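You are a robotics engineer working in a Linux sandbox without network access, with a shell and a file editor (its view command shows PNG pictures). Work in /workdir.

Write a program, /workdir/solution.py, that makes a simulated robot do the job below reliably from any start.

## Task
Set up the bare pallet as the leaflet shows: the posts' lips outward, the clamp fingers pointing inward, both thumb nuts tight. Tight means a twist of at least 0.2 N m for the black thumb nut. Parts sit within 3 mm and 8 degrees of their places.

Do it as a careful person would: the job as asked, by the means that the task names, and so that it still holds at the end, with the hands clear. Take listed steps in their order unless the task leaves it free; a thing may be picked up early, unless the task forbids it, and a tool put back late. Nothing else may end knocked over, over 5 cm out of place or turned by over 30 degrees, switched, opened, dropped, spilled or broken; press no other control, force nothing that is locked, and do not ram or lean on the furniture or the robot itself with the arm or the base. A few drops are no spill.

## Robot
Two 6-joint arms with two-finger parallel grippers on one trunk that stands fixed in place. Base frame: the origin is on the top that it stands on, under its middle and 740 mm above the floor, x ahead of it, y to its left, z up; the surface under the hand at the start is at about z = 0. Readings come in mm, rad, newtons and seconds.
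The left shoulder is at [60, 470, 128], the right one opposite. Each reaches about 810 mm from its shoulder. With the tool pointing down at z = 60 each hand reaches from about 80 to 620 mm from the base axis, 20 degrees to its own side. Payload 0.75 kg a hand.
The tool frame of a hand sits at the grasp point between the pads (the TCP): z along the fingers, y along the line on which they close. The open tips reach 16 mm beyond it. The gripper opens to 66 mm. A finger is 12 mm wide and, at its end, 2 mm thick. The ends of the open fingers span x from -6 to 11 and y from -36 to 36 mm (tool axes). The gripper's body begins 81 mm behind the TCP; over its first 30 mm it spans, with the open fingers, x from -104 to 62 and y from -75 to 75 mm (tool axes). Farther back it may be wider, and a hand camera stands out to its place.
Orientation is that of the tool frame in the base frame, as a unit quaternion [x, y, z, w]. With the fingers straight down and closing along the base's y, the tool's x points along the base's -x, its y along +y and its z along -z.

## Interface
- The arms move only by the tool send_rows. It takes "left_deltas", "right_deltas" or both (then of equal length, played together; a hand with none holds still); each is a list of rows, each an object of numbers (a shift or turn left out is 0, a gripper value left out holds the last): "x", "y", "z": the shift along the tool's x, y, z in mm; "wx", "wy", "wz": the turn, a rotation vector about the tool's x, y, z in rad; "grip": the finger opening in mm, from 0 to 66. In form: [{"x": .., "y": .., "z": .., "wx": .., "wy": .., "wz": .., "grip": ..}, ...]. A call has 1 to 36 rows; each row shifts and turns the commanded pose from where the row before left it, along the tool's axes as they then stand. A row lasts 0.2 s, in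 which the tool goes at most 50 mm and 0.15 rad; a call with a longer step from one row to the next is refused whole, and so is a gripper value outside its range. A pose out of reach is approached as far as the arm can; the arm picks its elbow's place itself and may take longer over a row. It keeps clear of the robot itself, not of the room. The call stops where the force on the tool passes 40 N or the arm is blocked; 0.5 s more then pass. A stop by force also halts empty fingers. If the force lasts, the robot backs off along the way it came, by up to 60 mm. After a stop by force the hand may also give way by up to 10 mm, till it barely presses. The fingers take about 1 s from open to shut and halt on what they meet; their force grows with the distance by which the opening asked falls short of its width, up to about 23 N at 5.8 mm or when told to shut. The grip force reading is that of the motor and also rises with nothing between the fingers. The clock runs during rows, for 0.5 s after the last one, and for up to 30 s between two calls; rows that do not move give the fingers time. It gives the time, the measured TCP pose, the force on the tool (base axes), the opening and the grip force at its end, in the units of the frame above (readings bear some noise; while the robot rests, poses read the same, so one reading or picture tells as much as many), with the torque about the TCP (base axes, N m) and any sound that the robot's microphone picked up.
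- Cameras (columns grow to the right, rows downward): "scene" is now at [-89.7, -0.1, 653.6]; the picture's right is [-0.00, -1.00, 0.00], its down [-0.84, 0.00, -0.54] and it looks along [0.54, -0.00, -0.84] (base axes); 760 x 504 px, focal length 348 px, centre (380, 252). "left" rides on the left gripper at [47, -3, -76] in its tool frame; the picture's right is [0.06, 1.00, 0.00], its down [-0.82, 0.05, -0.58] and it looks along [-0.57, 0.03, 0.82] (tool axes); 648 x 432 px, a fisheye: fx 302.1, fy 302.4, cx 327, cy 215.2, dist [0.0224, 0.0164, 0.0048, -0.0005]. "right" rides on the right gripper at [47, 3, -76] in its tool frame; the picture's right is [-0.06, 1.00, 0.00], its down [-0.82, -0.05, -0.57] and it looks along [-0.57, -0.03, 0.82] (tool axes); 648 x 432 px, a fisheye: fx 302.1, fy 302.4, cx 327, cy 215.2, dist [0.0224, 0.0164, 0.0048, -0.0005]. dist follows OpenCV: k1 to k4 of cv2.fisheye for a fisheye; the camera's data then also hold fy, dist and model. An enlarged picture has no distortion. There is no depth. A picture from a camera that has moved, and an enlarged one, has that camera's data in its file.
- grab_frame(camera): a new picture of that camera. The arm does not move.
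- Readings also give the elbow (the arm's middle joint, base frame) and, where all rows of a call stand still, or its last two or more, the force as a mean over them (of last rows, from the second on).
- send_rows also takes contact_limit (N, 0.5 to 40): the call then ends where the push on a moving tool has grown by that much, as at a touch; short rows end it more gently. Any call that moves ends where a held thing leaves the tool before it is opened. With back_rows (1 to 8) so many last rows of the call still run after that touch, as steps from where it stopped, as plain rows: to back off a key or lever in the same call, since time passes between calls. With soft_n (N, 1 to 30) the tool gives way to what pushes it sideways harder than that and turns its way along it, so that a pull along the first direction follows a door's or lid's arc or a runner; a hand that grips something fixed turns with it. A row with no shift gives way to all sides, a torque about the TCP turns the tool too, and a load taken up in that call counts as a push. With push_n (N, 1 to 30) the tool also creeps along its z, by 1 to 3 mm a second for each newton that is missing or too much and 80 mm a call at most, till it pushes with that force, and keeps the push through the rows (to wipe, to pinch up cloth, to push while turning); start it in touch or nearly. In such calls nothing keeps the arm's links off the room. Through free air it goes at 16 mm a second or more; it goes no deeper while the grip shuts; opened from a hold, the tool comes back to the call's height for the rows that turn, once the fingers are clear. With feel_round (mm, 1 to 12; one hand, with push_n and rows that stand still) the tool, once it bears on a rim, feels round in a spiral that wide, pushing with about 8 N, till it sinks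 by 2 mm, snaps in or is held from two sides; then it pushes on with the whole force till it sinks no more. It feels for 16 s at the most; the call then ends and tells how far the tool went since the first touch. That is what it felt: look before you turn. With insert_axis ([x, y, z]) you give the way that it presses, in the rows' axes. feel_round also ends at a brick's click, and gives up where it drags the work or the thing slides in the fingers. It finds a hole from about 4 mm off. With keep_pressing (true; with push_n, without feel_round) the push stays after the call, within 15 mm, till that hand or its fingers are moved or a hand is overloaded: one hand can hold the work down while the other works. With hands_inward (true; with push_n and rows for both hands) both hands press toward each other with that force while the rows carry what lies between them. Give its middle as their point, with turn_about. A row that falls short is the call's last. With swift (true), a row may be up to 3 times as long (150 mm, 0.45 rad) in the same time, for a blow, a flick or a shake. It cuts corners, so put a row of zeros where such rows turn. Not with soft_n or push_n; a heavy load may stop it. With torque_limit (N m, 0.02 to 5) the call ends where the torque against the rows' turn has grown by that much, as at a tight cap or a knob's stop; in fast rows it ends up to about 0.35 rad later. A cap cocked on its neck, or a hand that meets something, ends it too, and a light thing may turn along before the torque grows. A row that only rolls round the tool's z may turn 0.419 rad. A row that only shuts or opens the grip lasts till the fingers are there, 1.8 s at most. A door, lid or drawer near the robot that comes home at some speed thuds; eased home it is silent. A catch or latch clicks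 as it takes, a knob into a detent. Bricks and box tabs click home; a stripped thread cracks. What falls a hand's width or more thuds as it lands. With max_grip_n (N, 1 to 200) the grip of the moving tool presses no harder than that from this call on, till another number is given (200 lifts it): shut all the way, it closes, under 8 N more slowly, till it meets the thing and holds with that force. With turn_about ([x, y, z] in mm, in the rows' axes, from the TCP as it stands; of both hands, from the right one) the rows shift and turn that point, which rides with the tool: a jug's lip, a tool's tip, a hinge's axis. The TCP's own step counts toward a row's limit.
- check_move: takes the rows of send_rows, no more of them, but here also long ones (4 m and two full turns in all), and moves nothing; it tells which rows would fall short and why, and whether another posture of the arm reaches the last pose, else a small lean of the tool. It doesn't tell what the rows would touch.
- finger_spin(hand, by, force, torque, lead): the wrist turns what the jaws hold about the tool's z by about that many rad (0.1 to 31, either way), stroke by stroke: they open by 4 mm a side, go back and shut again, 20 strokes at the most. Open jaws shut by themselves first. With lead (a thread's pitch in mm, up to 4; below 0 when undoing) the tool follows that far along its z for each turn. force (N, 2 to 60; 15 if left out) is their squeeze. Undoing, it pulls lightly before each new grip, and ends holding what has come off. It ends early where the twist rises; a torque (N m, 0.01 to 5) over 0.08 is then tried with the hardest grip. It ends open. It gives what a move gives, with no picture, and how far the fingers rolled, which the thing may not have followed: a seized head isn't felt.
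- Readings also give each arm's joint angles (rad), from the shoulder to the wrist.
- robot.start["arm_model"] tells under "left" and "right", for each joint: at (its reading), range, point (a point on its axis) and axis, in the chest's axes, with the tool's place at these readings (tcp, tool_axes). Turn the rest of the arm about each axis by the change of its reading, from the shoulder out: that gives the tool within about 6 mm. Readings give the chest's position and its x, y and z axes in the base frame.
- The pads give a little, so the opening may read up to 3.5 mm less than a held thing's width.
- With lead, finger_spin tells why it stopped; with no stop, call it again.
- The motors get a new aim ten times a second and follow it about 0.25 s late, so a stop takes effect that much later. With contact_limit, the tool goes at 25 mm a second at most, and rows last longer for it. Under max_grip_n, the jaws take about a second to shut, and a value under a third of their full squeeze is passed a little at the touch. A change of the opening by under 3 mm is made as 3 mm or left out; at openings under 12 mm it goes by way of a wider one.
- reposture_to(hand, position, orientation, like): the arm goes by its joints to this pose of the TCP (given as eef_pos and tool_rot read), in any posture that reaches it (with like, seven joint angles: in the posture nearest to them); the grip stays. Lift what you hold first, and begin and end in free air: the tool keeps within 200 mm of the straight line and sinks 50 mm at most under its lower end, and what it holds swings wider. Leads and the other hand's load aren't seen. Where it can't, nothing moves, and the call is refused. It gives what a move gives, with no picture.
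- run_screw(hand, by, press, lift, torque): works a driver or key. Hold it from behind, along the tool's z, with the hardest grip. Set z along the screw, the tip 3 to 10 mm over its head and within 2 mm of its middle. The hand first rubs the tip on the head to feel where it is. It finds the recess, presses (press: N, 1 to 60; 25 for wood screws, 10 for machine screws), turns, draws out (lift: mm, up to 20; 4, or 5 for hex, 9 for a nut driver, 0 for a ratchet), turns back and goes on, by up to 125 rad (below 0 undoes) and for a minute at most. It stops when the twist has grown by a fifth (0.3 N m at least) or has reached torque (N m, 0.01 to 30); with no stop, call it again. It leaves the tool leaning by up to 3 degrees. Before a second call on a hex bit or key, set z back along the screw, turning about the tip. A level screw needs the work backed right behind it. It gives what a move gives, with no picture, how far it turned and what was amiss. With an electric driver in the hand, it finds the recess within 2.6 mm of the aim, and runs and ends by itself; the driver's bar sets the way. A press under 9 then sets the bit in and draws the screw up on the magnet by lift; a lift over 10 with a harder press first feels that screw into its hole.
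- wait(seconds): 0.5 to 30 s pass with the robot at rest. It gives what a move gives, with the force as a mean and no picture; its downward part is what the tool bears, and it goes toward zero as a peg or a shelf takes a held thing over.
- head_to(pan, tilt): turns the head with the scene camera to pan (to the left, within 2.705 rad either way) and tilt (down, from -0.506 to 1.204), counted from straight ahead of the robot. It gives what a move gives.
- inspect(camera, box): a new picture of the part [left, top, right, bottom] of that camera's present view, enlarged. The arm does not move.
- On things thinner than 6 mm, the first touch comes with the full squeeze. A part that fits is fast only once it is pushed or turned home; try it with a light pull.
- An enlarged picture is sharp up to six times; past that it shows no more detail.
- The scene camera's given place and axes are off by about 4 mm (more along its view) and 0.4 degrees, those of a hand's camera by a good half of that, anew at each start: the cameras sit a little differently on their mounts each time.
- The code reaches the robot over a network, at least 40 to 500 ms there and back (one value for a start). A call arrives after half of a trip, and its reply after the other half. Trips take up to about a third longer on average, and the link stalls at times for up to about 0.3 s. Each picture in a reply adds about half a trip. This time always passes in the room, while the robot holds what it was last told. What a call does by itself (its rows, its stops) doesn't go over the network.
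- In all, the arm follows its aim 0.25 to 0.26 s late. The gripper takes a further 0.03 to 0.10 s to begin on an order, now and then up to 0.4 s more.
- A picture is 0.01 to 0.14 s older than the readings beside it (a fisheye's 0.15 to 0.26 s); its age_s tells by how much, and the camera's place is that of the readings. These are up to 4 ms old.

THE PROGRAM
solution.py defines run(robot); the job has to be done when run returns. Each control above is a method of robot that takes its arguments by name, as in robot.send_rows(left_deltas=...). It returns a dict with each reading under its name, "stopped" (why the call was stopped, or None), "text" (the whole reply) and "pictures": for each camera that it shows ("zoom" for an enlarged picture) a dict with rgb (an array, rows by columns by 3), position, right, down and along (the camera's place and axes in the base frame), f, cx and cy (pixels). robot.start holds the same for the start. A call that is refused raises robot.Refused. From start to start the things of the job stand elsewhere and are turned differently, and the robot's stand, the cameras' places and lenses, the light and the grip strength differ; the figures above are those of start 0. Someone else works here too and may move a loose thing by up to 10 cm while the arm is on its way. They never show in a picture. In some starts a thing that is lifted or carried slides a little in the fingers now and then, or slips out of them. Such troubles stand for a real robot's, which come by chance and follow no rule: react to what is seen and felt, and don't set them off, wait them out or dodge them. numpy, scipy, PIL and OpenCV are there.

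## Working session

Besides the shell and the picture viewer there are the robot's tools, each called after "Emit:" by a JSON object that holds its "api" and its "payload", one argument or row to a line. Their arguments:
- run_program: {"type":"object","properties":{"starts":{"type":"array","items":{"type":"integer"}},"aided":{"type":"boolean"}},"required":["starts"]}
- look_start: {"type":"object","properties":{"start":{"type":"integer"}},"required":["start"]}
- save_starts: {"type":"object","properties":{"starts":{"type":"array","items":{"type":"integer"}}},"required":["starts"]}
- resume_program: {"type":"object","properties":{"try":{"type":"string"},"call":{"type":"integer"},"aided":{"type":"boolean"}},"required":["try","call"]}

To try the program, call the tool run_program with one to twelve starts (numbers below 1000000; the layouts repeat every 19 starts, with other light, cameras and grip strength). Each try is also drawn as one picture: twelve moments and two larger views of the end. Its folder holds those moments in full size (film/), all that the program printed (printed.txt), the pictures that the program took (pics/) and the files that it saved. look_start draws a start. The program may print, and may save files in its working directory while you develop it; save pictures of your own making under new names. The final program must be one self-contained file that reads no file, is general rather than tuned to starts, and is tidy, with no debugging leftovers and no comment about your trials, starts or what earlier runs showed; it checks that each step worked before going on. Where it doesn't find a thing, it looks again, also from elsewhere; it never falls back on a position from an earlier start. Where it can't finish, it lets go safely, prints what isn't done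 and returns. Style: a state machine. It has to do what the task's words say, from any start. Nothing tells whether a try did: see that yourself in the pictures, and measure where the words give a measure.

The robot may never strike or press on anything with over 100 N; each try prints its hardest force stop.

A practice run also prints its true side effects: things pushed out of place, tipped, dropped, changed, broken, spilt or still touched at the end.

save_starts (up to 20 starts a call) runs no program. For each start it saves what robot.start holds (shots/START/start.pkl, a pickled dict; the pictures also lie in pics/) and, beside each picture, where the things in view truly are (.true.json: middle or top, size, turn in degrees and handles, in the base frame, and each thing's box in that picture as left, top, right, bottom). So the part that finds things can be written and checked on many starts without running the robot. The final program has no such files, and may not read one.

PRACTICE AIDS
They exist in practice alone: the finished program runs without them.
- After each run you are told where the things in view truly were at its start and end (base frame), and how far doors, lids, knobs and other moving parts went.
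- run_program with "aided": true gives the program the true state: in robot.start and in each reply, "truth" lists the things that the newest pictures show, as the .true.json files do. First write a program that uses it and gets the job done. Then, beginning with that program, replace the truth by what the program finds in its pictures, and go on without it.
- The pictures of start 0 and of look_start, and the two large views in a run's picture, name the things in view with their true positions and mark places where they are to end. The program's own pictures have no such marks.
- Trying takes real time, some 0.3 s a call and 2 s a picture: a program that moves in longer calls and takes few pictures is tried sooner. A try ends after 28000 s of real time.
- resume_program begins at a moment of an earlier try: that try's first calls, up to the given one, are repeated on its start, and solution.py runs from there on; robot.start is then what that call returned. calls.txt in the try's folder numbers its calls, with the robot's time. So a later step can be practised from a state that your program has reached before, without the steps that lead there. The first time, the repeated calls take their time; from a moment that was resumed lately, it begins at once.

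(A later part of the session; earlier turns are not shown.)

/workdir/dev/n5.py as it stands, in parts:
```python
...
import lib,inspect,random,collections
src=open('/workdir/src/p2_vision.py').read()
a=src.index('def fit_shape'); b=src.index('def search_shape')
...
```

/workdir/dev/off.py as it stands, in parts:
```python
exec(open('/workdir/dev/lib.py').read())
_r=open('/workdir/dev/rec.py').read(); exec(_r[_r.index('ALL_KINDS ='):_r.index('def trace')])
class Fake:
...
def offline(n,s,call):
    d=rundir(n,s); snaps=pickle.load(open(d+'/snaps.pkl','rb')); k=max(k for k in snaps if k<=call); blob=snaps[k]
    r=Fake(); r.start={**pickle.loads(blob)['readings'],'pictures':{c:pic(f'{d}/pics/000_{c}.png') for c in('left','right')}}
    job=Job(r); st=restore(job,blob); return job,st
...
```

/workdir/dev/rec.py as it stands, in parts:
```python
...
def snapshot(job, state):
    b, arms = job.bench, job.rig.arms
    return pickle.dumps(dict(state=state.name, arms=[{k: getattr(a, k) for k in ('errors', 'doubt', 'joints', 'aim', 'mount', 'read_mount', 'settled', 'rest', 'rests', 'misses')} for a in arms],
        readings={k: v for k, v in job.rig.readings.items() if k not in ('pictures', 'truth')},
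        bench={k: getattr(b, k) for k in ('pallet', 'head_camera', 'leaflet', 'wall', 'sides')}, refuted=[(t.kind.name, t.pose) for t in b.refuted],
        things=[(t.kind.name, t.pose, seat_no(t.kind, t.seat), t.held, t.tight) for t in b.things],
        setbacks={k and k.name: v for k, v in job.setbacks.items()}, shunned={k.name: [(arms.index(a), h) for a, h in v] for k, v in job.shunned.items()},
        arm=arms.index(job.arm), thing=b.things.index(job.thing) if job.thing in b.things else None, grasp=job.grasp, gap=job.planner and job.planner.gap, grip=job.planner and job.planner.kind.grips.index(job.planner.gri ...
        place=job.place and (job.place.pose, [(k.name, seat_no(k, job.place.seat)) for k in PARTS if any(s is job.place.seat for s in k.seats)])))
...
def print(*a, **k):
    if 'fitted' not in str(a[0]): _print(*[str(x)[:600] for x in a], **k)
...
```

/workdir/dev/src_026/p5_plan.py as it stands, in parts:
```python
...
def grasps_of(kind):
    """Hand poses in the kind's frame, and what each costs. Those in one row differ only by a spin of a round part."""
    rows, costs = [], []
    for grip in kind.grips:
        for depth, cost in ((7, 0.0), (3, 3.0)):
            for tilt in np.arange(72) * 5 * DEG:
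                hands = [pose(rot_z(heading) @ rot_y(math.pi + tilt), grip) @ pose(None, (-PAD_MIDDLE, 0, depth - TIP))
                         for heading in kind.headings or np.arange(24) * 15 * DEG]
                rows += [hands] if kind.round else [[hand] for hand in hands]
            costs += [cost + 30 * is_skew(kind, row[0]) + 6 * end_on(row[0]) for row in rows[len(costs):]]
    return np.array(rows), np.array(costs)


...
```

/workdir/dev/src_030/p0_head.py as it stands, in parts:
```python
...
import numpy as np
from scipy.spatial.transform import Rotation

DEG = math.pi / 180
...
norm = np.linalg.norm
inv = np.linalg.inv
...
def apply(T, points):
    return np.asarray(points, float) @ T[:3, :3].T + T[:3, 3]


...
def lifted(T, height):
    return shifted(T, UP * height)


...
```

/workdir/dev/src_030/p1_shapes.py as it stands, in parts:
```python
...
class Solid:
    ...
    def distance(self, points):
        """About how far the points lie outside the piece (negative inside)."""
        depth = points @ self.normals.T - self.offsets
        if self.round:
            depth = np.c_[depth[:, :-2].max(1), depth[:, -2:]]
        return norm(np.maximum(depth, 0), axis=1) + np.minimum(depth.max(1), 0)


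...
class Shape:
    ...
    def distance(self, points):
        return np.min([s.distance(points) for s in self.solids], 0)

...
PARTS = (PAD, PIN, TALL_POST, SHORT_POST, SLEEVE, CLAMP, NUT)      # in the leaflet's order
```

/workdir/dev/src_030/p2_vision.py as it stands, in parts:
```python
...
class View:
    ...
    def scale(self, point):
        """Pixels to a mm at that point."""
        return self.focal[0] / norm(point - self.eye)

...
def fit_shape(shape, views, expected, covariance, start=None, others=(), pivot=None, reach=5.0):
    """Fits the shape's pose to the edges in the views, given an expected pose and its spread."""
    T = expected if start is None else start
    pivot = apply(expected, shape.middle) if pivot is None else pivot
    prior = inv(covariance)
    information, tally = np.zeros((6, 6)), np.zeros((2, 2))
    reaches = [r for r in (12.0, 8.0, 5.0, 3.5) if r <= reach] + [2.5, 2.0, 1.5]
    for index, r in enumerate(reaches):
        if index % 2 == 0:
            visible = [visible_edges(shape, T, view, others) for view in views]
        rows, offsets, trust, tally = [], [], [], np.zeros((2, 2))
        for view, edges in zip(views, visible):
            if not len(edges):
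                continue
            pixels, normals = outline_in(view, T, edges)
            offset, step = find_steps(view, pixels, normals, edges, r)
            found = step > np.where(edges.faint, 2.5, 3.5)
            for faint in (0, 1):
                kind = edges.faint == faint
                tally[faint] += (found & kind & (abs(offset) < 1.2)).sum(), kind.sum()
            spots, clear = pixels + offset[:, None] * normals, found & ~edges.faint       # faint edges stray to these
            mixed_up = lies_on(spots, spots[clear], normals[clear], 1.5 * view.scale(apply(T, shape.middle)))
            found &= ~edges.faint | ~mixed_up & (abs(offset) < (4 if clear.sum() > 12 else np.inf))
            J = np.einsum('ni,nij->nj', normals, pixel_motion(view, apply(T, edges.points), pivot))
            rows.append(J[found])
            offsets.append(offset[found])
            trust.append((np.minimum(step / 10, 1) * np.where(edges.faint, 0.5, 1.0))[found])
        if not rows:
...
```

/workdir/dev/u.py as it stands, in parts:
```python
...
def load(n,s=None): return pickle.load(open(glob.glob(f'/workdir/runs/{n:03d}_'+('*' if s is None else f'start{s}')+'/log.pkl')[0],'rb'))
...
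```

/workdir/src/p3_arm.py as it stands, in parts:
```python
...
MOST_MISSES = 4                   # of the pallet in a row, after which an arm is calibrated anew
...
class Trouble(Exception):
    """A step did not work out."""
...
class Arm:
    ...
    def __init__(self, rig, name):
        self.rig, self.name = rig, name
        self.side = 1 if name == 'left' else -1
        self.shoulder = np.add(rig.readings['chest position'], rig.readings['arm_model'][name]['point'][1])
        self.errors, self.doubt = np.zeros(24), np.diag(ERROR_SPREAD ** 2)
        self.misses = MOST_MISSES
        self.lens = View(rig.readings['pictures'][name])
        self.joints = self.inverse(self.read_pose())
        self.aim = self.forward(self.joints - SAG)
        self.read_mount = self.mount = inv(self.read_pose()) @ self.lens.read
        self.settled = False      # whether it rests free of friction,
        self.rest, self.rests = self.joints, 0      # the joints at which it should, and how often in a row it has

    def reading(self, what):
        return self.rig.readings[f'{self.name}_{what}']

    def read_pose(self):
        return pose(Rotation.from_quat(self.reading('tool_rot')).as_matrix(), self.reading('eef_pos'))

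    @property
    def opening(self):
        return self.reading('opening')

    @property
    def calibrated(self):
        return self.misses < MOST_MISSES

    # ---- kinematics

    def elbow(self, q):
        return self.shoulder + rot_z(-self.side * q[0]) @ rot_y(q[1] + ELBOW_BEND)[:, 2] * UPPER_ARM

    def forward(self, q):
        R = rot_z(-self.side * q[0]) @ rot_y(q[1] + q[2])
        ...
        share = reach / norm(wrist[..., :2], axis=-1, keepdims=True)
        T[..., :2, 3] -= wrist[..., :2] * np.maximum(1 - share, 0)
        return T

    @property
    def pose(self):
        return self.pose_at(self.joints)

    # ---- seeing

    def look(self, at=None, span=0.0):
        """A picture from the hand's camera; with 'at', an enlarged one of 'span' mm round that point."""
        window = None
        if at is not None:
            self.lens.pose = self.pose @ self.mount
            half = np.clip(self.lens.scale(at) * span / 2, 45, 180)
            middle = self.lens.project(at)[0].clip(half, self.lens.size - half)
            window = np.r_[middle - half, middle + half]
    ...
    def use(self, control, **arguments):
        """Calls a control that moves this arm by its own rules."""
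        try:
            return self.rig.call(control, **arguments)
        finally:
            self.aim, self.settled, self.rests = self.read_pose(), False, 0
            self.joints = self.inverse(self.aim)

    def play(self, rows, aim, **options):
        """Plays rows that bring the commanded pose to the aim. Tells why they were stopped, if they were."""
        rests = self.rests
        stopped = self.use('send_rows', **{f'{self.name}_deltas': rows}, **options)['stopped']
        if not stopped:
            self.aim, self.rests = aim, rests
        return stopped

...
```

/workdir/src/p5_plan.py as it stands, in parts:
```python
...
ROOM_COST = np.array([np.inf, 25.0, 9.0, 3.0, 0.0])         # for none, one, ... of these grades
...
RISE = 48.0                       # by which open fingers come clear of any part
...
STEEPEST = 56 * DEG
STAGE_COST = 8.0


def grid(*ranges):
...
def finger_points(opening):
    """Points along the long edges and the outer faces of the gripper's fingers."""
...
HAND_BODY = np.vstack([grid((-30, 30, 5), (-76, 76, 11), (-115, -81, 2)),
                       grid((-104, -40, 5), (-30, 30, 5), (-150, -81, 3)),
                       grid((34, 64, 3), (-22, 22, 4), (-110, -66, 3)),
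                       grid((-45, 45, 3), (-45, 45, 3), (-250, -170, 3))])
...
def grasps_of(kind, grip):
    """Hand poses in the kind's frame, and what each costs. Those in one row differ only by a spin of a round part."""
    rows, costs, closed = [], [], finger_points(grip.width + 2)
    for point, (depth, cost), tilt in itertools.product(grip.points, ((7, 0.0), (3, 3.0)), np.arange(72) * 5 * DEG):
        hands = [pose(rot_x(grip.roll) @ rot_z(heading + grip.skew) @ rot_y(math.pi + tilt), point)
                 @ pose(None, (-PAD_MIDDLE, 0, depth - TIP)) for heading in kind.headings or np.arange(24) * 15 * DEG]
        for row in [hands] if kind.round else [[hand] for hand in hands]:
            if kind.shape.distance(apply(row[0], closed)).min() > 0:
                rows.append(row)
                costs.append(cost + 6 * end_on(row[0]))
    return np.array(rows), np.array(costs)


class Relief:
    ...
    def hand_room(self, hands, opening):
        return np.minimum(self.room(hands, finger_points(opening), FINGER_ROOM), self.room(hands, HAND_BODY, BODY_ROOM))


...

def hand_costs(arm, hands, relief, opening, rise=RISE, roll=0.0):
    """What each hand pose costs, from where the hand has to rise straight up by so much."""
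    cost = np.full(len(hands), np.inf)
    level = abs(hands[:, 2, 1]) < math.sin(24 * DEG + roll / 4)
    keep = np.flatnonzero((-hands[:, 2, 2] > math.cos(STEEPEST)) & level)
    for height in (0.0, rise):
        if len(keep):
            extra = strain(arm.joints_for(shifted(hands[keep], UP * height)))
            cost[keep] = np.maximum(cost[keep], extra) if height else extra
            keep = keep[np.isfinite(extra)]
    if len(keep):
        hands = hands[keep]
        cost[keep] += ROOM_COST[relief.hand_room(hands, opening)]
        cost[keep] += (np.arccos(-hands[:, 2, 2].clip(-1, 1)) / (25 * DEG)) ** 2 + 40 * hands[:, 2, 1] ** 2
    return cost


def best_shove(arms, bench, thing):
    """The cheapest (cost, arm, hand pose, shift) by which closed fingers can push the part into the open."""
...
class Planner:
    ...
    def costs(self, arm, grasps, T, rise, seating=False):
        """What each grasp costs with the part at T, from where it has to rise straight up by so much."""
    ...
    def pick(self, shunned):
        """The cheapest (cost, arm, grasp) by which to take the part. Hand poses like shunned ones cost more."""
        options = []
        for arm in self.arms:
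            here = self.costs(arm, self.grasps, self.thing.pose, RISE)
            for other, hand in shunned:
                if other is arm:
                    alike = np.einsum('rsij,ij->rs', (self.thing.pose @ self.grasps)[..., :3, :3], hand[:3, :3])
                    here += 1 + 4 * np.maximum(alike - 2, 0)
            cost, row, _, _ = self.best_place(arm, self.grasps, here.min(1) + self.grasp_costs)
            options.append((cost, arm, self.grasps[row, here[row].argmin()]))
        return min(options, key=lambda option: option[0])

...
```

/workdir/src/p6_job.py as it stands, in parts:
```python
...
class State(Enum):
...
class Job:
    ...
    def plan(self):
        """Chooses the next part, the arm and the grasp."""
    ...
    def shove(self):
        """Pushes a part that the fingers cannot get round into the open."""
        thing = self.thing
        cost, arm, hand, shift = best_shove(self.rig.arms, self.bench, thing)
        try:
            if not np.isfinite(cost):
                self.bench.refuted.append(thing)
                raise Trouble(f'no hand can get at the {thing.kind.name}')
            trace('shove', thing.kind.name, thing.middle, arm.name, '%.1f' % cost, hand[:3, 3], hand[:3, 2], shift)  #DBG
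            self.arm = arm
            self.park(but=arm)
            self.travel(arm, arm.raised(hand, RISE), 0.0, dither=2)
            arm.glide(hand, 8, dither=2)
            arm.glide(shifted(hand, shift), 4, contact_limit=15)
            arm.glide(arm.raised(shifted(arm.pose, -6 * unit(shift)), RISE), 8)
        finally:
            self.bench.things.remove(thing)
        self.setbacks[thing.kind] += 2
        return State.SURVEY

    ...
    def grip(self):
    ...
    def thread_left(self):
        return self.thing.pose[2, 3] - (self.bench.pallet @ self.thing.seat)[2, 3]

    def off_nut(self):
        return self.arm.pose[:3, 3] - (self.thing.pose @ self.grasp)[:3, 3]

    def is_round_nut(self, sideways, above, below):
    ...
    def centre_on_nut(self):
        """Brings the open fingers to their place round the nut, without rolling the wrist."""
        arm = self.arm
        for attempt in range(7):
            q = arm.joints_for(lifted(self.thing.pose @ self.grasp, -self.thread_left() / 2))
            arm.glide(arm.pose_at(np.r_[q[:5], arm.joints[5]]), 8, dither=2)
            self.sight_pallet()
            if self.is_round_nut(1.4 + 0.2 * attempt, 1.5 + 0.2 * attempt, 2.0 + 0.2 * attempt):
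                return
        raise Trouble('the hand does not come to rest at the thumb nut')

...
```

```bash
cd /workdir; cp -r src dev/src_032; python3 - <<'E'
def sub(f,a,b):
    f='src/'+f; s=open(f).read(); assert s.count(a)==1,(f,a,s.count(a)); open(f,'w').write(s.replace(a,b))
p='p2_vision.py'
sub(p,"""    reaches = [r for r in (12.0, 8.0, 5.0, 3.5) if r <= reach] + [2.5, 2.0, 1.5]
    for index, r in enumerate(reaches):
""","""    met = np.clip(0.2 * views[0].scale(apply(T, shape.middle)), 1.2, 2.4)      # pixels within which an edge is met
    reaches = [r for r in (12.0, 8.0, 5.0, 3.5) if r <= reach] + [max(r, 1.25 * met) for r in (2.5, 2.0, 1.5)]
    for index, r in enumerate(reaches):
""")
sub(p,"(abs(offset) < 1.2)).sum()","(abs(offset) < met)).sum()")
p='p3_arm.py'
sub(p,"""        self.misses = MOST_MISSES
""","""        self.misses = MOST_MISSES
        self.barred = []          # hand poses at which the robot would not let it go on
""")
sub(p,"""        stopped = self.use('send_rows', **{f'{self.name}_deltas': rows}, **options)['stopped']
        if not stopped:
""","""        reply = self.use('send_rows', **{f'{self.name}_deltas': rows}, **options)
        stopped = reply['stopped']
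        if 'out of reach' in reply['text']:
            self.barred.append(self.pose)
            stopped = f'the {self.name} arm cannot go on there'
        if not stopped:
""")
sub(p,"""    # ---- seeing
""","""    @property
    def runout(self):
        \"\"\"The hand's pose as seen from the point of the last joint's axis that lies level with it.\"\"\"
        return pose(None, (*self.errors[21:23], 0))

    # ---- seeing
""")
p='p5_plan.py'
sub(p,"""STAGE_COST = 8.0
""","""STAGE_COST = 8.0
BASE_ROOM = (112.0, 134.0)        # from the foot of an arm to its hand: the least, and enough
""")
sub(p,"""    rows, costs, closed = [], [], finger_points(grip.width + 2)
""","""    rows, costs = [], []
    closed = np.vstack([finger_points(grip.width + 2) + X * play for play in (-2, 2)])
""")
sub(p,"""def hand_costs(arm, hands, relief, opening, rise=RISE, roll=0.0):
""","""def resemble(hands, T, distance, angle):
    \"\"\"Which hand poses lie within that distance of the vertical through T, and are turned about as it is.\"\"\"
    turned_alike = np.einsum('...ij,ij->...', hands[..., :3, :3], T[:3, :3]) > 1 + 2 * math.cos(angle)
    return turned_alike & (norm(hands[..., :2, 3] - T[:2, 3], axis=-1) < distance)


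def self_costs(arm, hands, opening):
    \"\"\"What it costs that the hand comes near the robot itself, which keeps its parts well apart.\"\"\"
    foot = np.einsum('nji,nj->ni', hands[:, :3, :3], np.r_[arm.shoulder[:2], 20] - hands[:, :3, 3])
    gap = cdist(foot, np.vstack([finger_points(opening), HAND_BODY])).min(1)
    cost = np.interp(gap, BASE_ROOM, (30, 0), left=np.inf)
    for T in arm.barred:
        cost[resemble(hands, T, 30, 20 * DEG) & (hands[:, 2, 3] < T[2, 3] + 10)] = np.inf
    return cost


def hand_costs(arm, hands, relief, opening, rise=RISE, roll=0.0):
""")
sub(p,"""        cost[keep] += ROOM_COST[relief.hand_room(hands, opening)]
""","""        cost[keep] += ROOM_COST[relief.hand_room(hands, opening)] + self_costs(arm, hands, opening)
""")
sub(p,"""        \"\"\"The cheapest (cost, arm, grasp) by which to take the part. Hand poses like shunned ones cost more.\"\"\"
        options = []
        for arm in self.arms:
            here = self.costs(arm, self.grasps, self.thing.pose, RISE)
            for other, hand in shunned:
                if other is arm:
                    alike = np.einsum('rsij,ij->rs', (self.thing.pose @ self.grasps)[..., :3, :3], hand[:3, :3])
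                    here += 1 + 4 * np.maximum(alike - 2, 0)
""","""        \"\"\"The cheapest (cost, arm, grasp) by which to take the part. None that has failed twice is chosen again.\"\"\"
        options, hands = [], self.thing.pose @ self.grasps
        for arm in self.arms:
            here, tries = self.costs(arm, self.grasps, self.thing.pose, RISE), 0
            for hand in (hand for other, hand in shunned if other is arm):
                here += 1 + 4 * np.maximum(np.einsum('rsij,ij->rs', hands[..., :3, :3], hand[:3, :3]) - 2, 0)
                tries += resemble(hands, hand, 8, 12 * DEG)
                here[tries > 1] = np.inf
""")
sub('p0_head.py',"from scipy.spatial.transform","from scipy.spatial.distance import cdist\nfrom scipy.spatial.transform")
p='p6_job.py'
sub(p,"""                self.bench.refuted.append(thing)
                raise Trouble(f'no hand can get at""","""                self.bench.refuted.append(thing)
                self.shunned[thing.kind].clear()
                raise Trouble(f'no hand can get at""")
sub(p,"""        return self.arm.pose[:3, 3] - (self.thing.pose @ self.grasp)[:3, 3]
""","""        return (self.arm.pose @ inv(self.arm.runout) - self.thing.pose @ self.grasp)[:3, 3]
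""")
sub(p,"""        \"\"\"Brings the open fingers to their place round the nut, without rolling the wrist.\"\"\"""","""        \"\"\"Brings the open fingers round the nut, with the last joint's axis on it and without rolling that.\"\"\"""")
sub(p,"-self.thread_left() / 2))\n","-self.thread_left() / 2) @ arm.runout)\n")
s=open('dev/rec.py').read()
s=s.replace("'rests', 'misses')","'rests', 'misses', 'barred')"); open('dev/rec.py','w').write(s)
E
cd dev; cat > n6.py <<'E'
from off import *
for call in (456,623,729,396):
    job,st=offline(32,106,call); job.shunned.clear(); t=time.time()
    r=job.plan(); print(call,st,r,job.thing.kind.name,job.thing.middle,'%.1fs'%(time.time()-t))
    if r is State.APPROACH:
        h=job.thing.pose@job.grasp; print('   ',job.arm.name,job.planner.grip.points,h[:3,3],h[:3,0],h[:3,2],self_costs(job.arm,h[None],44))
    else:
        c,arm,h,sh=best_shove(job.rig.arms,job.bench,job.thing); print('   shove',c,arm and arm.name,h is not None and (h[:3,3],h[:3,2]),sh)
# grasps kept per grip
for k in PARTS: print(k.name,[grasps_of(k,g)[0].shape[0] for g in k.grips])
E
python3 n6.py; cd /workdir; grep -h -c 'out of reach' /dev/null; python3 - <<'E'
import pickle,glob
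n=0
for f in glob.glob('/workdir/runs/032_*/replies.pkl'):
    for name,k,r in pickle.load(open(f,'rb'))[1]:
        if isinstance(r,dict) and 'out of reach' in r['text']: n+=1
print(n)
E
```

```text
456 State.PLAN State.SHOVE short post [ 223.74 -506.17   12.79] 0.8s
   shove 46.740846147770625 right (array([ 194.77, -536.14,   17.55]), array([-0.25,  0.43, -0.87])) [103.92  60.     0.  ]
623 State.PLAN State.APPROACH short post [ 192.4  -590.98   12.62] 1.1s
    right ((0, 0, 14),) [ 202.81 -587.75   16.95] [-0.73 -0.23  0.64] [-0.61 -0.19 -0.77] [0.]
729 State.PLAN State.APPROACH spacer sleeve [ 191.87 -408.59   18.04] 0.1s
    right ((0, 0, 22),) [ 197.23 -405.48   29.7 ] [-0.83 -0.49  0.26] [-0.22 -0.13 -0.97] [0.]
396 State.PLAN State.APPROACH short post [ 98.29 161.61  12.95] 1.7s
    right ((0, 0, 14),) [101.08 156.78  22.14] [ 0.35 -0.61 -0.71] [-0.35  0.61 -0.71] [0.]
rest pad [144, 66]
locating pin [144, 152]
tall post [1152, 1152, 264]
short post [576, 1152, 264]
spacer sleeve [144, 288]
clamp finger [288, 576, 0, 0, 288]
thumb nut [144, 144]
0
33
```

```bash
cd /workdir; python3 - <<'E'
def sub(f,a,b):
    f='src/'+f; s=open(f).read(); assert s.count(a)==1,(f,a,s.count(a)); open(f,'w').write(s.replace(a,b))
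p='p5_plan.py'
sub(p,"""    rows, costs = [], []
    closed = np.vstack([finger_points(grip.width + 2) + X * play for play in (-2, 2)])
""","""    rows, costs, closed = [], [], finger_points(grip.width + 2)
""")
sub(p,"if kind.shape.distance(apply(row[0], closed)).min() > 0:","if all(kind.shape.distance(apply(lifted(row[0], play), closed)).min() > 0 for play in (-2, 2)):")
E
cd dev; python3 n6.py; python3 - <<'E'
import glob
for f in sorted(glob.glob('/workdir/dev/src_032/p[0-5]*.py')): exec(open(f).read())
for k in PARTS: print(k.name,[grasps_of(k,g)[0].shape[0] for g in k.grips],end='; ')
E
cat drop.py
```

```text
456 State.PLAN State.SHOVE short post [ 223.74 -506.17   12.79] 0.9s
   shove 46.740846147770625 right (array([ 194.77, -536.14,   17.55]), array([-0.25,  0.43, -0.87])) [103.92  60.     0.  ]
623 State.PLAN State.APPROACH short post [ 192.4  -590.98   12.62] 1.0s
    right ((0, 0, 14),) [ 202.81 -587.75   16.95] [-0.73 -0.23  0.64] [-0.61 -0.19 -0.77] [0.]
729 State.PLAN State.APPROACH spacer sleeve [ 191.87 -408.59   18.04] 0.1s
    right ((0, 0, 22),) [ 197.23 -405.48   29.7 ] [-0.83 -0.49  0.26] [-0.22 -0.13 -0.97] [0.]
396 State.PLAN State.APPROACH short post [ 98.29 161.61  12.95] 1.6s
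    right ((0, 0, 14),) [101.08 156.78  22.14] [ 0.35 -0.61 -0.71] [-0.35  0.61 -0.71] [0.]
rest pad [144, 49]
locating pin [144, 118]
tall post [1152, 1152, 196]
short post [576, 1152, 196]
spacer sleeve [144, 288]
clamp finger [288, 576, 20, 20, 0]
thumb nut [144, 144]
rest pad [144, 77]; locating pin [144, 190]; tall post [1152, 1152, 296]; short post [576, 1152, 296]; spacer sleeve [144, 288]; clamp finger [288, 576, 38, 38, 288]; thumb nut [144, 144]; 
# ---- stress test (development only): lets go of parts on the way
import random
RND = random.Random(int(os.getcwd().split('start')[-1]) + 1000)
DROP = dict(armed=None, count=collections.Counter(), chance=0.45)
def WATCH(job, state):
    DROP['armed'] = None
    if state is State.CARRY and DROP['count'][job.thing.kind] < 2 and RND.random() < DROP['chance']:
        DROP['armed'] = job
_get = Recorder.__getattr__
def _getattr(self, name):
    call = _get(self, name)
    def wrapped_call(**k):
        job = DROP['armed']
        if job is None or name != 'send_rows': return call(**k)
        key = job.arm.name + '_deltas'
        rows = k[key]; DROP['armed'] = None; DROP['count'][job.thing.kind] += 1
        i = RND.randrange(1, max(2, len(rows) - 3))
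        rows = [dict(r) for r in rows[:i + 3]]; rows[min(i, len(rows) - 1)]['grip'] = job.planner.grip.width + 14.0
        call(**{key: rows})
        r = dict(call(**{key: [{'grip': 0.0}]}))
        trace('DROP', job.thing.kind.name, i, r[job.arm.name + '_eef_pos'])
        r['stopped'] = 'the held thing left the tool'
        return r
    return wrapped_call
Recorder.__getattr__ = _getattr
```

```bash
cd /workdir; python3 - <<'E'
def sub(f,a,b):
    f='src/'+f; s=open(f).read(); assert s.count(a)==1,(f,a,s.count(a)); open(f,'w').write(s.replace(a,b))
p='p5_plan.py'
sub(p,"""        for row in [hands] if kind.round else [[hand] for hand in hands]:
            if all(kind.shape.distance(apply(lifted(row[0], play), closed)).min() > 0 for play in (-2, 2)):
""","""        play = 2 if point[2] < 0 else 0       # fingers round a peg keep so far from the part's underside
        for row in [hands] if kind.round else [[hand] for hand in hands]:
            if kind.shape.distance(apply(lifted(row[0], play), closed)).min() > 0:
""")
E
cd dev; python3 n6.py | tail -7; ./mk.sh rec.py
```

```text
rest pad [144, 49]
locating pin [144, 154]
tall post [1152, 1152, 196]
short post [576, 1152, 196]
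spacer sleeve [144, 288]
clamp finger [288, 576, 38, 38, 288]
thumb nut [144, 144]
2293 ../solution.py
```

Emit:
{"api": "run_program", "payload": {
  "starts": [103,106,107,108,109,110],
  "aided": true
}}

```text
start 103: the program ran to its end; ended at 1352 s after 695 calls; force stops 0; side effects: none; picture: runs/034_start103/film.png
truly, at the start (base frame, mm): tall corner post middle [438.0, 466.0, 37.0], turned -172.0 degrees; tall corner post middle [561.0, 372.0, 37.0], turned 135.0 degrees; short corner post middle [169.0, 64.0, 28.0], turned 153.0 degrees; short corner post middle [252.0, 79.0, 28.0], turned -79.0 degrees; rest pad middle [180.0, 172.0, 21.0], turned -140.0 degrees; locating pin middle [341.0, 377.0, 38.0], turned -86.0 degrees; rest pad middle [187.0, -5.0, 21.0], turned 143.0 degrees; locating pin middle [345.0, 316.0, 38.0], turned -86.0 degrees; spacer sleeve middle [134.0, -122.0, 18.0], turned 138.0 degrees; clamp finger middle [535.0, -136.0, 6.0], turned 89.0 degrees; spacer sleeve middle [421.0, -337.0, 18.0], turned 84.0 degrees; clamp finger middle [598.0, -348.0, 6.0], turned -118.0 degrees; black thumb nut middle [297.0, -414.0, 8.0], turned 115.0 degrees; black thumb nut middle [518.0, -257.0, 8.0], turned -117.0 degrees; bare pallet middle [390.0, 10.0, 47.0], turned -90.0 degrees; post block middle [455.0, 305.0, 11.0], turned -90.0 degrees
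truly, at the end (base frame, mm): tall corner post middle [338.0, 170.0, 53.0], turned -90.0 degrees; tall corner post middle [442.0, 170.0, 53.0], turned -90.0 degrees; short corner post middle [338.0, -65.0, 44.0], turned 90.0 degrees; short corner post middle [442.0, -65.0, 44.0], turned 90.0 degrees; rest pad middle [390.0, -15.0, 37.0], turned -167.0 degrees; locating pin middle [332.0, 110.0, 48.0], turned -109.0 degrees; rest pad middle [390.0, 105.0, 37.0], turned 171.0 degrees; locating pin middle [448.0, -10.0, 48.0], turned 77.0 degrees; clamp finger middle [338.0, 46.0, 74.0], turned 90.0 degrees; spacer sleeve middle [450.0, 46.0, 50.0], turned -27.0 degrees; clamp finger middle [443.0, 44.0, 74.0], turned -90.0 degrees; black thumb nut middle [450.0, 45.0, 87.0], turned -36.0 degrees; black thumb nut middle [330.0, 45.0, 87.0], turned -81.0 degrees; pin block middle [312.0, 344.0, 11.0], turned -86.0 degrees; post block middle [455.0, 305.0, 11.0], turned -90.0 degrees
thumb nut tightened to 0.39 N m
thumb nut tightened to 0.31 N m
The pallet is set up.
real 1585 cpu 79 mem 459

start 106: the program ran to its end; ended at 1340 s after 665 calls; force stops 0; side effects: none; picture: runs/034_start106/film.png
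truly, at the start (base frame, mm): tall corner post middle [421.0, 113.0, 37.0], turned 29.0 degrees; tall corner post middle [492.0, 213.0, 37.0], turned -130.0 degrees; short corner post middle [2.0, 184.0, 28.0], turned -155.0 degrees; short corner post middle [327.0, 308.0, 28.0], turned -8.0 degrees; rest pad middle [119.0, 122.0, 21.0], turned 55.0 degrees; locating pin middle [251.0, 277.0, 38.0], turned -96.0 degrees; rest pad middle [153.0, -93.0, 21.0], turned 148.0 degrees; locating pin middle [244.0, 215.0, 38.0], turned -96.0 degrees; spacer sleeve middle [192.0, -401.0, 18.0], turned -83.0 degrees; clamp finger middle [71.0, -177.0, 6.0], turned -106.0 degrees; spacer sleeve middle [230.0, -469.0, 18.0], turned -145.0 degrees; clamp finger middle [528.0, -388.0, 6.0], turned 104.0 degrees; black thumb nut middle [444.0, -190.0, 8.0], turned 80.0 degrees; black thumb nut middle [470.0, -462.0, 8.0], turned 97.0 degrees; bare pallet middle [290.0, -90.0, 47.0], turned -90.0 degrees; post block middle [355.0, 205.0, 11.0], turned -90.0 degrees
truly, at the end (base frame, mm): tall corner post middle [237.0, 70.0, 53.0], turned -90.0 degrees; tall corner post middle [342.0, 70.0, 53.0], turned -90.0 degrees; short corner post middle [238.0, -165.0, 44.0], turned 91.0 degrees; short corner post middle [342.0, -165.0, 44.0], turned 90.0 degrees; rest pad middle [290.0, 5.0, 37.0], turned 68.0 degrees; locating pin middle [232.0, 10.0, 48.0], turned -123.0 degrees; rest pad middle [290.0, -115.0, 37.0], turned 134.0 degrees; locating pin middle [348.0, -110.0, 48.0], turned -4.0 degrees; spacer sleeve middle [350.0, -55.0, 50.0], turned 42.0 degrees; clamp finger middle [238.0, -54.0, 74.0], turned 90.0 degrees; spacer sleeve middle [230.0, -55.0, 50.0], turned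 -114.0 degrees; clamp finger middle [343.0, -54.0, 74.0], turned -91.0 degrees; black thumb nut middle [230.0, -55.0, 87.0], turned -94.0 degrees; black thumb nut middle [350.0, -55.0, 87.0], turned 156.0 degrees; pin block middle [216.0, 249.0, 11.0], turned -96.0 degrees; post block middle [355.0, 205.0, 11.0], turned -90.0 degrees
thumb nut tightened to 0.32 N m
thumb nut tightened to 0.47 N m
The pallet is set up.
real 1502 cpu 89 mem 459

start 107: the program ran to its end; ended at 1245 s after 682 calls; force stops 0; side effects: none; picture: runs/034_start107/film.png
truly, at the start (base frame, mm): tall corner post middle [282.0, 227.0, 37.0], turned 169.0 degrees; tall corner post middle [587.0, 349.0, 37.0], turned 109.0 degrees; short corner post middle [520.0, 94.0, 28.0], turned 83.0 degrees; short corner post middle [214.0, 58.0, 28.0], turned -71.0 degrees; rest pad middle [193.0, 190.0, 21.0], turned -110.0 degrees; locating pin middle [331.0, 376.0, 38.0], turned -102.0 degrees; rest pad middle [614.0, 283.0, 21.0], turned 110.0 degrees; locating pin middle [319.0, 315.0, 38.0], turned -102.0 degrees; spacer sleeve middle [170.0, -257.0, 18.0], turned 53.0 degrees; clamp finger middle [132.0, -2.0, 6.0], turned -131.0 degrees; spacer sleeve middle [405.0, -415.0, 18.0], turned 6.0 degrees; clamp finger middle [190.0, -156.0, 6.0], turned 151.0 degrees; black thumb nut middle [270.0, -257.0, 8.0], turned 130.0 degrees; black thumb nut middle [68.0, -224.0, 8.0], turned -142.0 degrees; bare pallet middle [390.0, 10.0, 47.0], turned -90.0 degrees; pin block middle [295.0, 352.0, 11.0], turned -102.0 degrees
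truly, at the end (base frame, mm): tall corner post middle [346.0, 169.0, 53.0], turned -92.0 degrees; tall corner post middle [450.0, 166.0, 53.0], turned -92.0 degrees; short corner post middle [444.0, -68.0, 44.0], turned 88.0 degrees; short corner post middle [340.0, -65.0, 44.0], turned 88.0 degrees; rest pad middle [396.0, 103.0, 37.0], turned -99.0 degrees; locating pin middle [451.0, -14.0, 48.0], turned 35.0 degrees; rest pad middle [393.0, -17.0, 37.0], turned 152.0 degrees; locating pin middle [339.0, 109.0, 48.0], turned -130.0 degrees; spacer sleeve middle [455.0, 41.0, 50.0], turned 150.0 degrees; clamp finger middle [342.0, 45.0, 74.0], turned 88.0 degrees; spacer sleeve middle [335.0, 45.0, 50.0], turned -14.0 degrees; clamp finger middle [447.0, 42.0, 74.0], turned -92.0 degrees; black thumb nut middle [335.0, 44.0, 87.0], turned 94.0 degrees; black thumb nut middle [455.0, 41.0, 87.0], turned 59.0 degrees; pin block middle [295.0, 352.0, 11.0], turned -102.0 degrees; post block middle [455.0, 305.0, 11.0], turned -90.0 degrees
thumb nut tightened to 0.46 N m
run_down: the pallet does not show where it should be
thumb nut tightened to 0.32 N m
The pallet is set up.
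real 1426 cpu 82 mem 459

start 108: the program ran to its end; ended at 1430 s after 725 calls; force stops 0; side effects: none; picture: runs/034_start108/film.png
truly, at the start (base frame, mm): tall corner post middle [476.0, 405.0, 37.0], turned 39.0 degrees; tall corner post middle [561.0, 358.0, 37.0], turned 163.0 degrees; short corner post middle [52.0, 177.0, 28.0], turned -1.0 degrees; short corner post middle [608.0, 256.0, 28.0], turned 40.0 degrees; rest pad middle [264.0, 136.0, 21.0], turned 178.0 degrees; locating pin middle [331.0, 336.0, 38.0], turned -90.0 degrees; rest pad middle [203.0, 368.0, 21.0], turned -133.0 degrees; locating pin middle [331.0, 274.0, 38.0], turned -90.0 degrees; spacer sleeve middle [163.0, 141.0, 18.0], turned -18.0 degrees; clamp finger middle [419.0, -432.0, 6.0], turned 80.0 degrees; spacer sleeve middle [231.0, -198.0, 18.0], turned 82.0 degrees; clamp finger middle [423.0, -264.0, 6.0], turned -34.0 degrees; black thumb nut middle [522.0, -152.0, 8.0], turned -172.0 degrees; black thumb nut middle [154.0, -332.0, 8.0], turned -153.0 degrees; bare pallet middle [390.0, 10.0, 47.0], turned -90.0 degrees; pin block middle [300.0, 305.0, 11.0], turned -90.0 degrees
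truly, at the end (base frame, mm): tall corner post middle [338.0, 171.0, 53.0], turned -90.0 degrees; tall corner post middle [442.0, 170.0, 53.0], turned -90.0 degrees; short corner post middle [338.0, -65.0, 44.0], turned 90.0 degrees; short corner post middle [442.0, -64.0, 44.0], turned 90.0 degrees; rest pad middle [390.0, 105.0, 37.0], turned 168.0 degrees; locating pin middle [448.0, -10.0, 48.0], turned -125.0 degrees; rest pad middle [390.0, -15.0, 37.0], turned 34.0 degrees; locating pin middle [332.0, 110.0, 48.0], turned -94.0 degrees; spacer sleeve middle [330.0, 46.0, 50.0], turned 27.0 degrees; clamp finger middle [443.0, 44.0, 74.0], turned -90.0 degrees; spacer sleeve middle [449.0, 46.0, 50.0], turned -167.0 degrees; clamp finger middle [337.0, 46.0, 74.0], turned 91.0 degrees; black thumb nut middle [330.0, 45.0, 87.0], turned -148.0 degrees; black thumb nut middle [450.0, 45.0, 87.0], turned -27.0 degrees; pin block middle [300.0, 305.0, 11.0], turned -90.0 degrees; post block middle [455.0, 305.0, 11.0], turned -90.0 degrees
approach: the spacer sleeve is not between the fingers
thumb nut tightened to 0.45 N m
thumb nut tightened to 0.45 N m
The pallet is set up.
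real 1646 cpu 83 mem 460

start 109: the program ran to its end; ended at 1463 s after 743 calls; force stops 0; side effects: none; picture: runs/034_start109/film.png
truly, at the start (base frame, mm): tall corner post middle [57.0, 164.0, 37.0], turned 29.0 degrees; tall corner post middle [518.0, 74.0, 37.0], turned 153.0 degrees; short corner post middle [103.0, 337.0, 28.0], turned -68.0 degrees; short corner post middle [224.0, 193.0, 28.0], turned -141.0 degrees; rest pad middle [361.0, 448.0, 21.0], turned 156.0 degrees; locating pin middle [309.0, 330.0, 38.0], turned -93.0 degrees; rest pad middle [246.0, 90.0, 21.0], turned 123.0 degrees; locating pin middle [305.0, 268.0, 38.0], turned -93.0 degrees; spacer sleeve middle [534.0, -50.0, 18.0], turned 86.0 degrees; clamp finger middle [255.0, -231.0, 6.0], turned -10.0 degrees; spacer sleeve middle [184.0, -341.0, 18.0], turned -57.0 degrees; clamp finger middle [246.0, -40.0, 6.0], turned 173.0 degrees; black thumb nut middle [314.0, -285.0, 8.0], turned -15.0 degrees; black thumb nut middle [534.0, -236.0, 8.0], turned -166.0 degrees; bare pallet middle [390.0, 10.0, 47.0], turned -90.0 degrees; pin block middle [276.0, 301.0, 11.0], turned -93.0 degrees
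truly, at the end (base frame, mm): tall corner post middle [338.0, 170.0, 53.0], turned -90.0 degrees; tall corner post middle [442.0, 170.0, 53.0], turned -90.0 degrees; short corner post middle [442.0, -64.0, 44.0], turned 90.0 degrees; short corner post middle [338.0, -65.0, 44.0], turned 90.0 degrees; rest pad middle [390.0, 105.0, 37.0], turned 113.0 degrees; locating pin middle [448.0, -10.0, 48.0], turned -79.0 degrees; rest pad middle [390.0, -14.0, 37.0], turned 111.0 degrees; locating pin middle [332.0, 110.0, 48.0], turned -109.0 degrees; spacer sleeve middle [450.0, 45.0, 50.0], turned 163.0 degrees; clamp finger middle [443.0, 45.0, 74.0], turned -90.0 degrees; spacer sleeve middle [330.0, 46.0, 50.0], turned 154.0 degrees; clamp finger middle [338.0, 45.0, 74.0], turned 90.0 degrees; black thumb nut middle [450.0, 45.0, 87.0], turned -123.0 degrees; black thumb nut middle [330.0, 45.0, 87.0], turned -143.0 degrees; pin block middle [276.0, 301.0, 11.0], turned -93.0 degrees; post block middle [455.0, 305.0, 11.0], turned -90.0 degrees
thumb nut tightened to 0.38 N m
thumb nut tightened to 0.36 N m
The pallet is set up.
real 1632 cpu 89 mem 458

start 110: the program ran to its end; ended at 1312 s after 723 calls; force stops 0; side effects: none; picture: runs/034_start110/film.png
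truly, at the start (base frame, mm): tall corner post middle [185.0, 177.0, 37.0], turned -15.0 degrees; tall corner post middle [390.0, 127.0, 37.0], turned 2.0 degrees; short corner post middle [529.0, -84.0, 28.0], turned -48.0 degrees; short corner post middle [261.0, -44.0, 28.0], turned -61.0 degrees; rest pad middle [249.0, 79.0, 21.0], turned 163.0 degrees; locating pin middle [331.0, 236.0, 38.0], turned -90.0 degrees; rest pad middle [208.0, -23.0, 21.0], turned -125.0 degrees; locating pin middle [331.0, 174.0, 38.0], turned -90.0 degrees; spacer sleeve middle [269.0, -130.0, 18.0], turned 43.0 degrees; clamp finger middle [360.0, -425.0, 6.0], turned 22.0 degrees; spacer sleeve middle [624.0, -387.0, 18.0], turned 163.0 degrees; clamp finger middle [495.0, -378.0, 6.0], turned 19.0 degrees; black thumb nut middle [304.0, -412.0, 8.0], turned -173.0 degrees; black thumb nut middle [364.0, -521.0, 8.0], turned 24.0 degrees; post block middle [455.0, 205.0, 11.0], turned -90.0 degrees; pin block middle [300.0, 205.0, 11.0], turned -90.0 degrees
truly, at the end (base frame, mm): tall corner post middle [442.0, 70.0, 53.0], turned -90.0 degrees; tall corner post middle [338.0, 70.0, 53.0], turned -90.0 degrees; short corner post middle [442.0, -165.0, 44.0], turned 90.0 degrees; short corner post middle [338.0, -165.0, 44.0], turned 90.0 degrees; rest pad middle [390.0, 5.0, 37.0], turned -171.0 degrees; locating pin middle [448.0, -110.0, 48.0], turned -150.0 degrees; rest pad middle [390.0, -115.0, 37.0], turned 172.0 degrees; locating pin middle [332.0, 10.0, 48.0], turned -178.0 degrees; spacer sleeve middle [329.0, -55.0, 50.0], turned 56.0 degrees; clamp finger middle [337.0, -55.0, 74.0], turned 89.0 degrees; spacer sleeve middle [450.0, -55.0, 50.0], turned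 148.0 degrees; clamp finger middle [443.0, -55.0, 74.0], turned -90.0 degrees; black thumb nut middle [330.0, -55.0, 87.0], turned -142.0 degrees; black thumb nut middle [450.0, -55.0, 87.0], turned 57.0 degrees; pin block middle [300.0, 205.0, 11.0], turned -90.0 degrees; post block middle [455.0, 205.0, 11.0], turned -90.0 degrees
thumb nut tightened to 0.42 N m
tighten: the thumb nut is not tight yet
thumb nut tightened to 0.34 N m
The pallet is set up.
real 1427 cpu 84 mem 456
```

```bash
cd /workdir; ls; ls runs | tail -12; cat dev/fin.sh; wc -l src/*; cat runs/034_start107/printed.txt | head -40
```

```text
dev
pics
runs
shots
solution.py
src
start0
v
032_start101
032_start103
032_start104
032_start106
033_start0
033_start1
034_start103
034_start106
034_start107
034_start108
034_start109
034_start110
#!/bin/bash
# the final single file: the source without its development lines
cd /workdir; python3 - <<'P'
import glob,re
s='\n\n\n'.join(open(f).read().strip('\n') for f in sorted(glob.glob('src/p[0-9]*.py')))
s='\n'.join(l for l in s.split('\n') if '#DBG' not in l)+'\n'
s=re.sub(r'\n{4,}','\n\n\n',s)
open('solution.py','w').write(s); compile(s,'solution.py','exec')
P
wc solution.py; md5sum solution.py
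   101 src/p0_head.py
   297 src/p1_shapes.py
   257 src/p2_vision.py
   337 src/p3_arm.py
   313 src/p4_survey.py
   311 src/p5_plan.py
   597 src/p6_job.py
  2213 total
thumb nut tightened to 0.46 N m
run_down: the pallet does not show where it should be
thumb nut tightened to 0.32 N m
The pallet is set up.
real 1426 cpu 82 mem 459
```

```bash
cd /workdir; grep -n "run_down\|does not show\|tighten" runs/034_start107/trace.txt | cut -c1-220 | head -40
```

```text
470:552 1007 tighten 0.01 [0.   0.19 0.27 0.33 0.39 0.46] 25.8 30.3 [0.45 0.13 1.69]
535:631 1175 TROUBLE the pallet does not show where it should be
556:666 1233 tighten 0.01 [0.   0.28 0.32 0.26 0.22 0.16] 26.4 30.9 [0.21 0.32 0.72]
```

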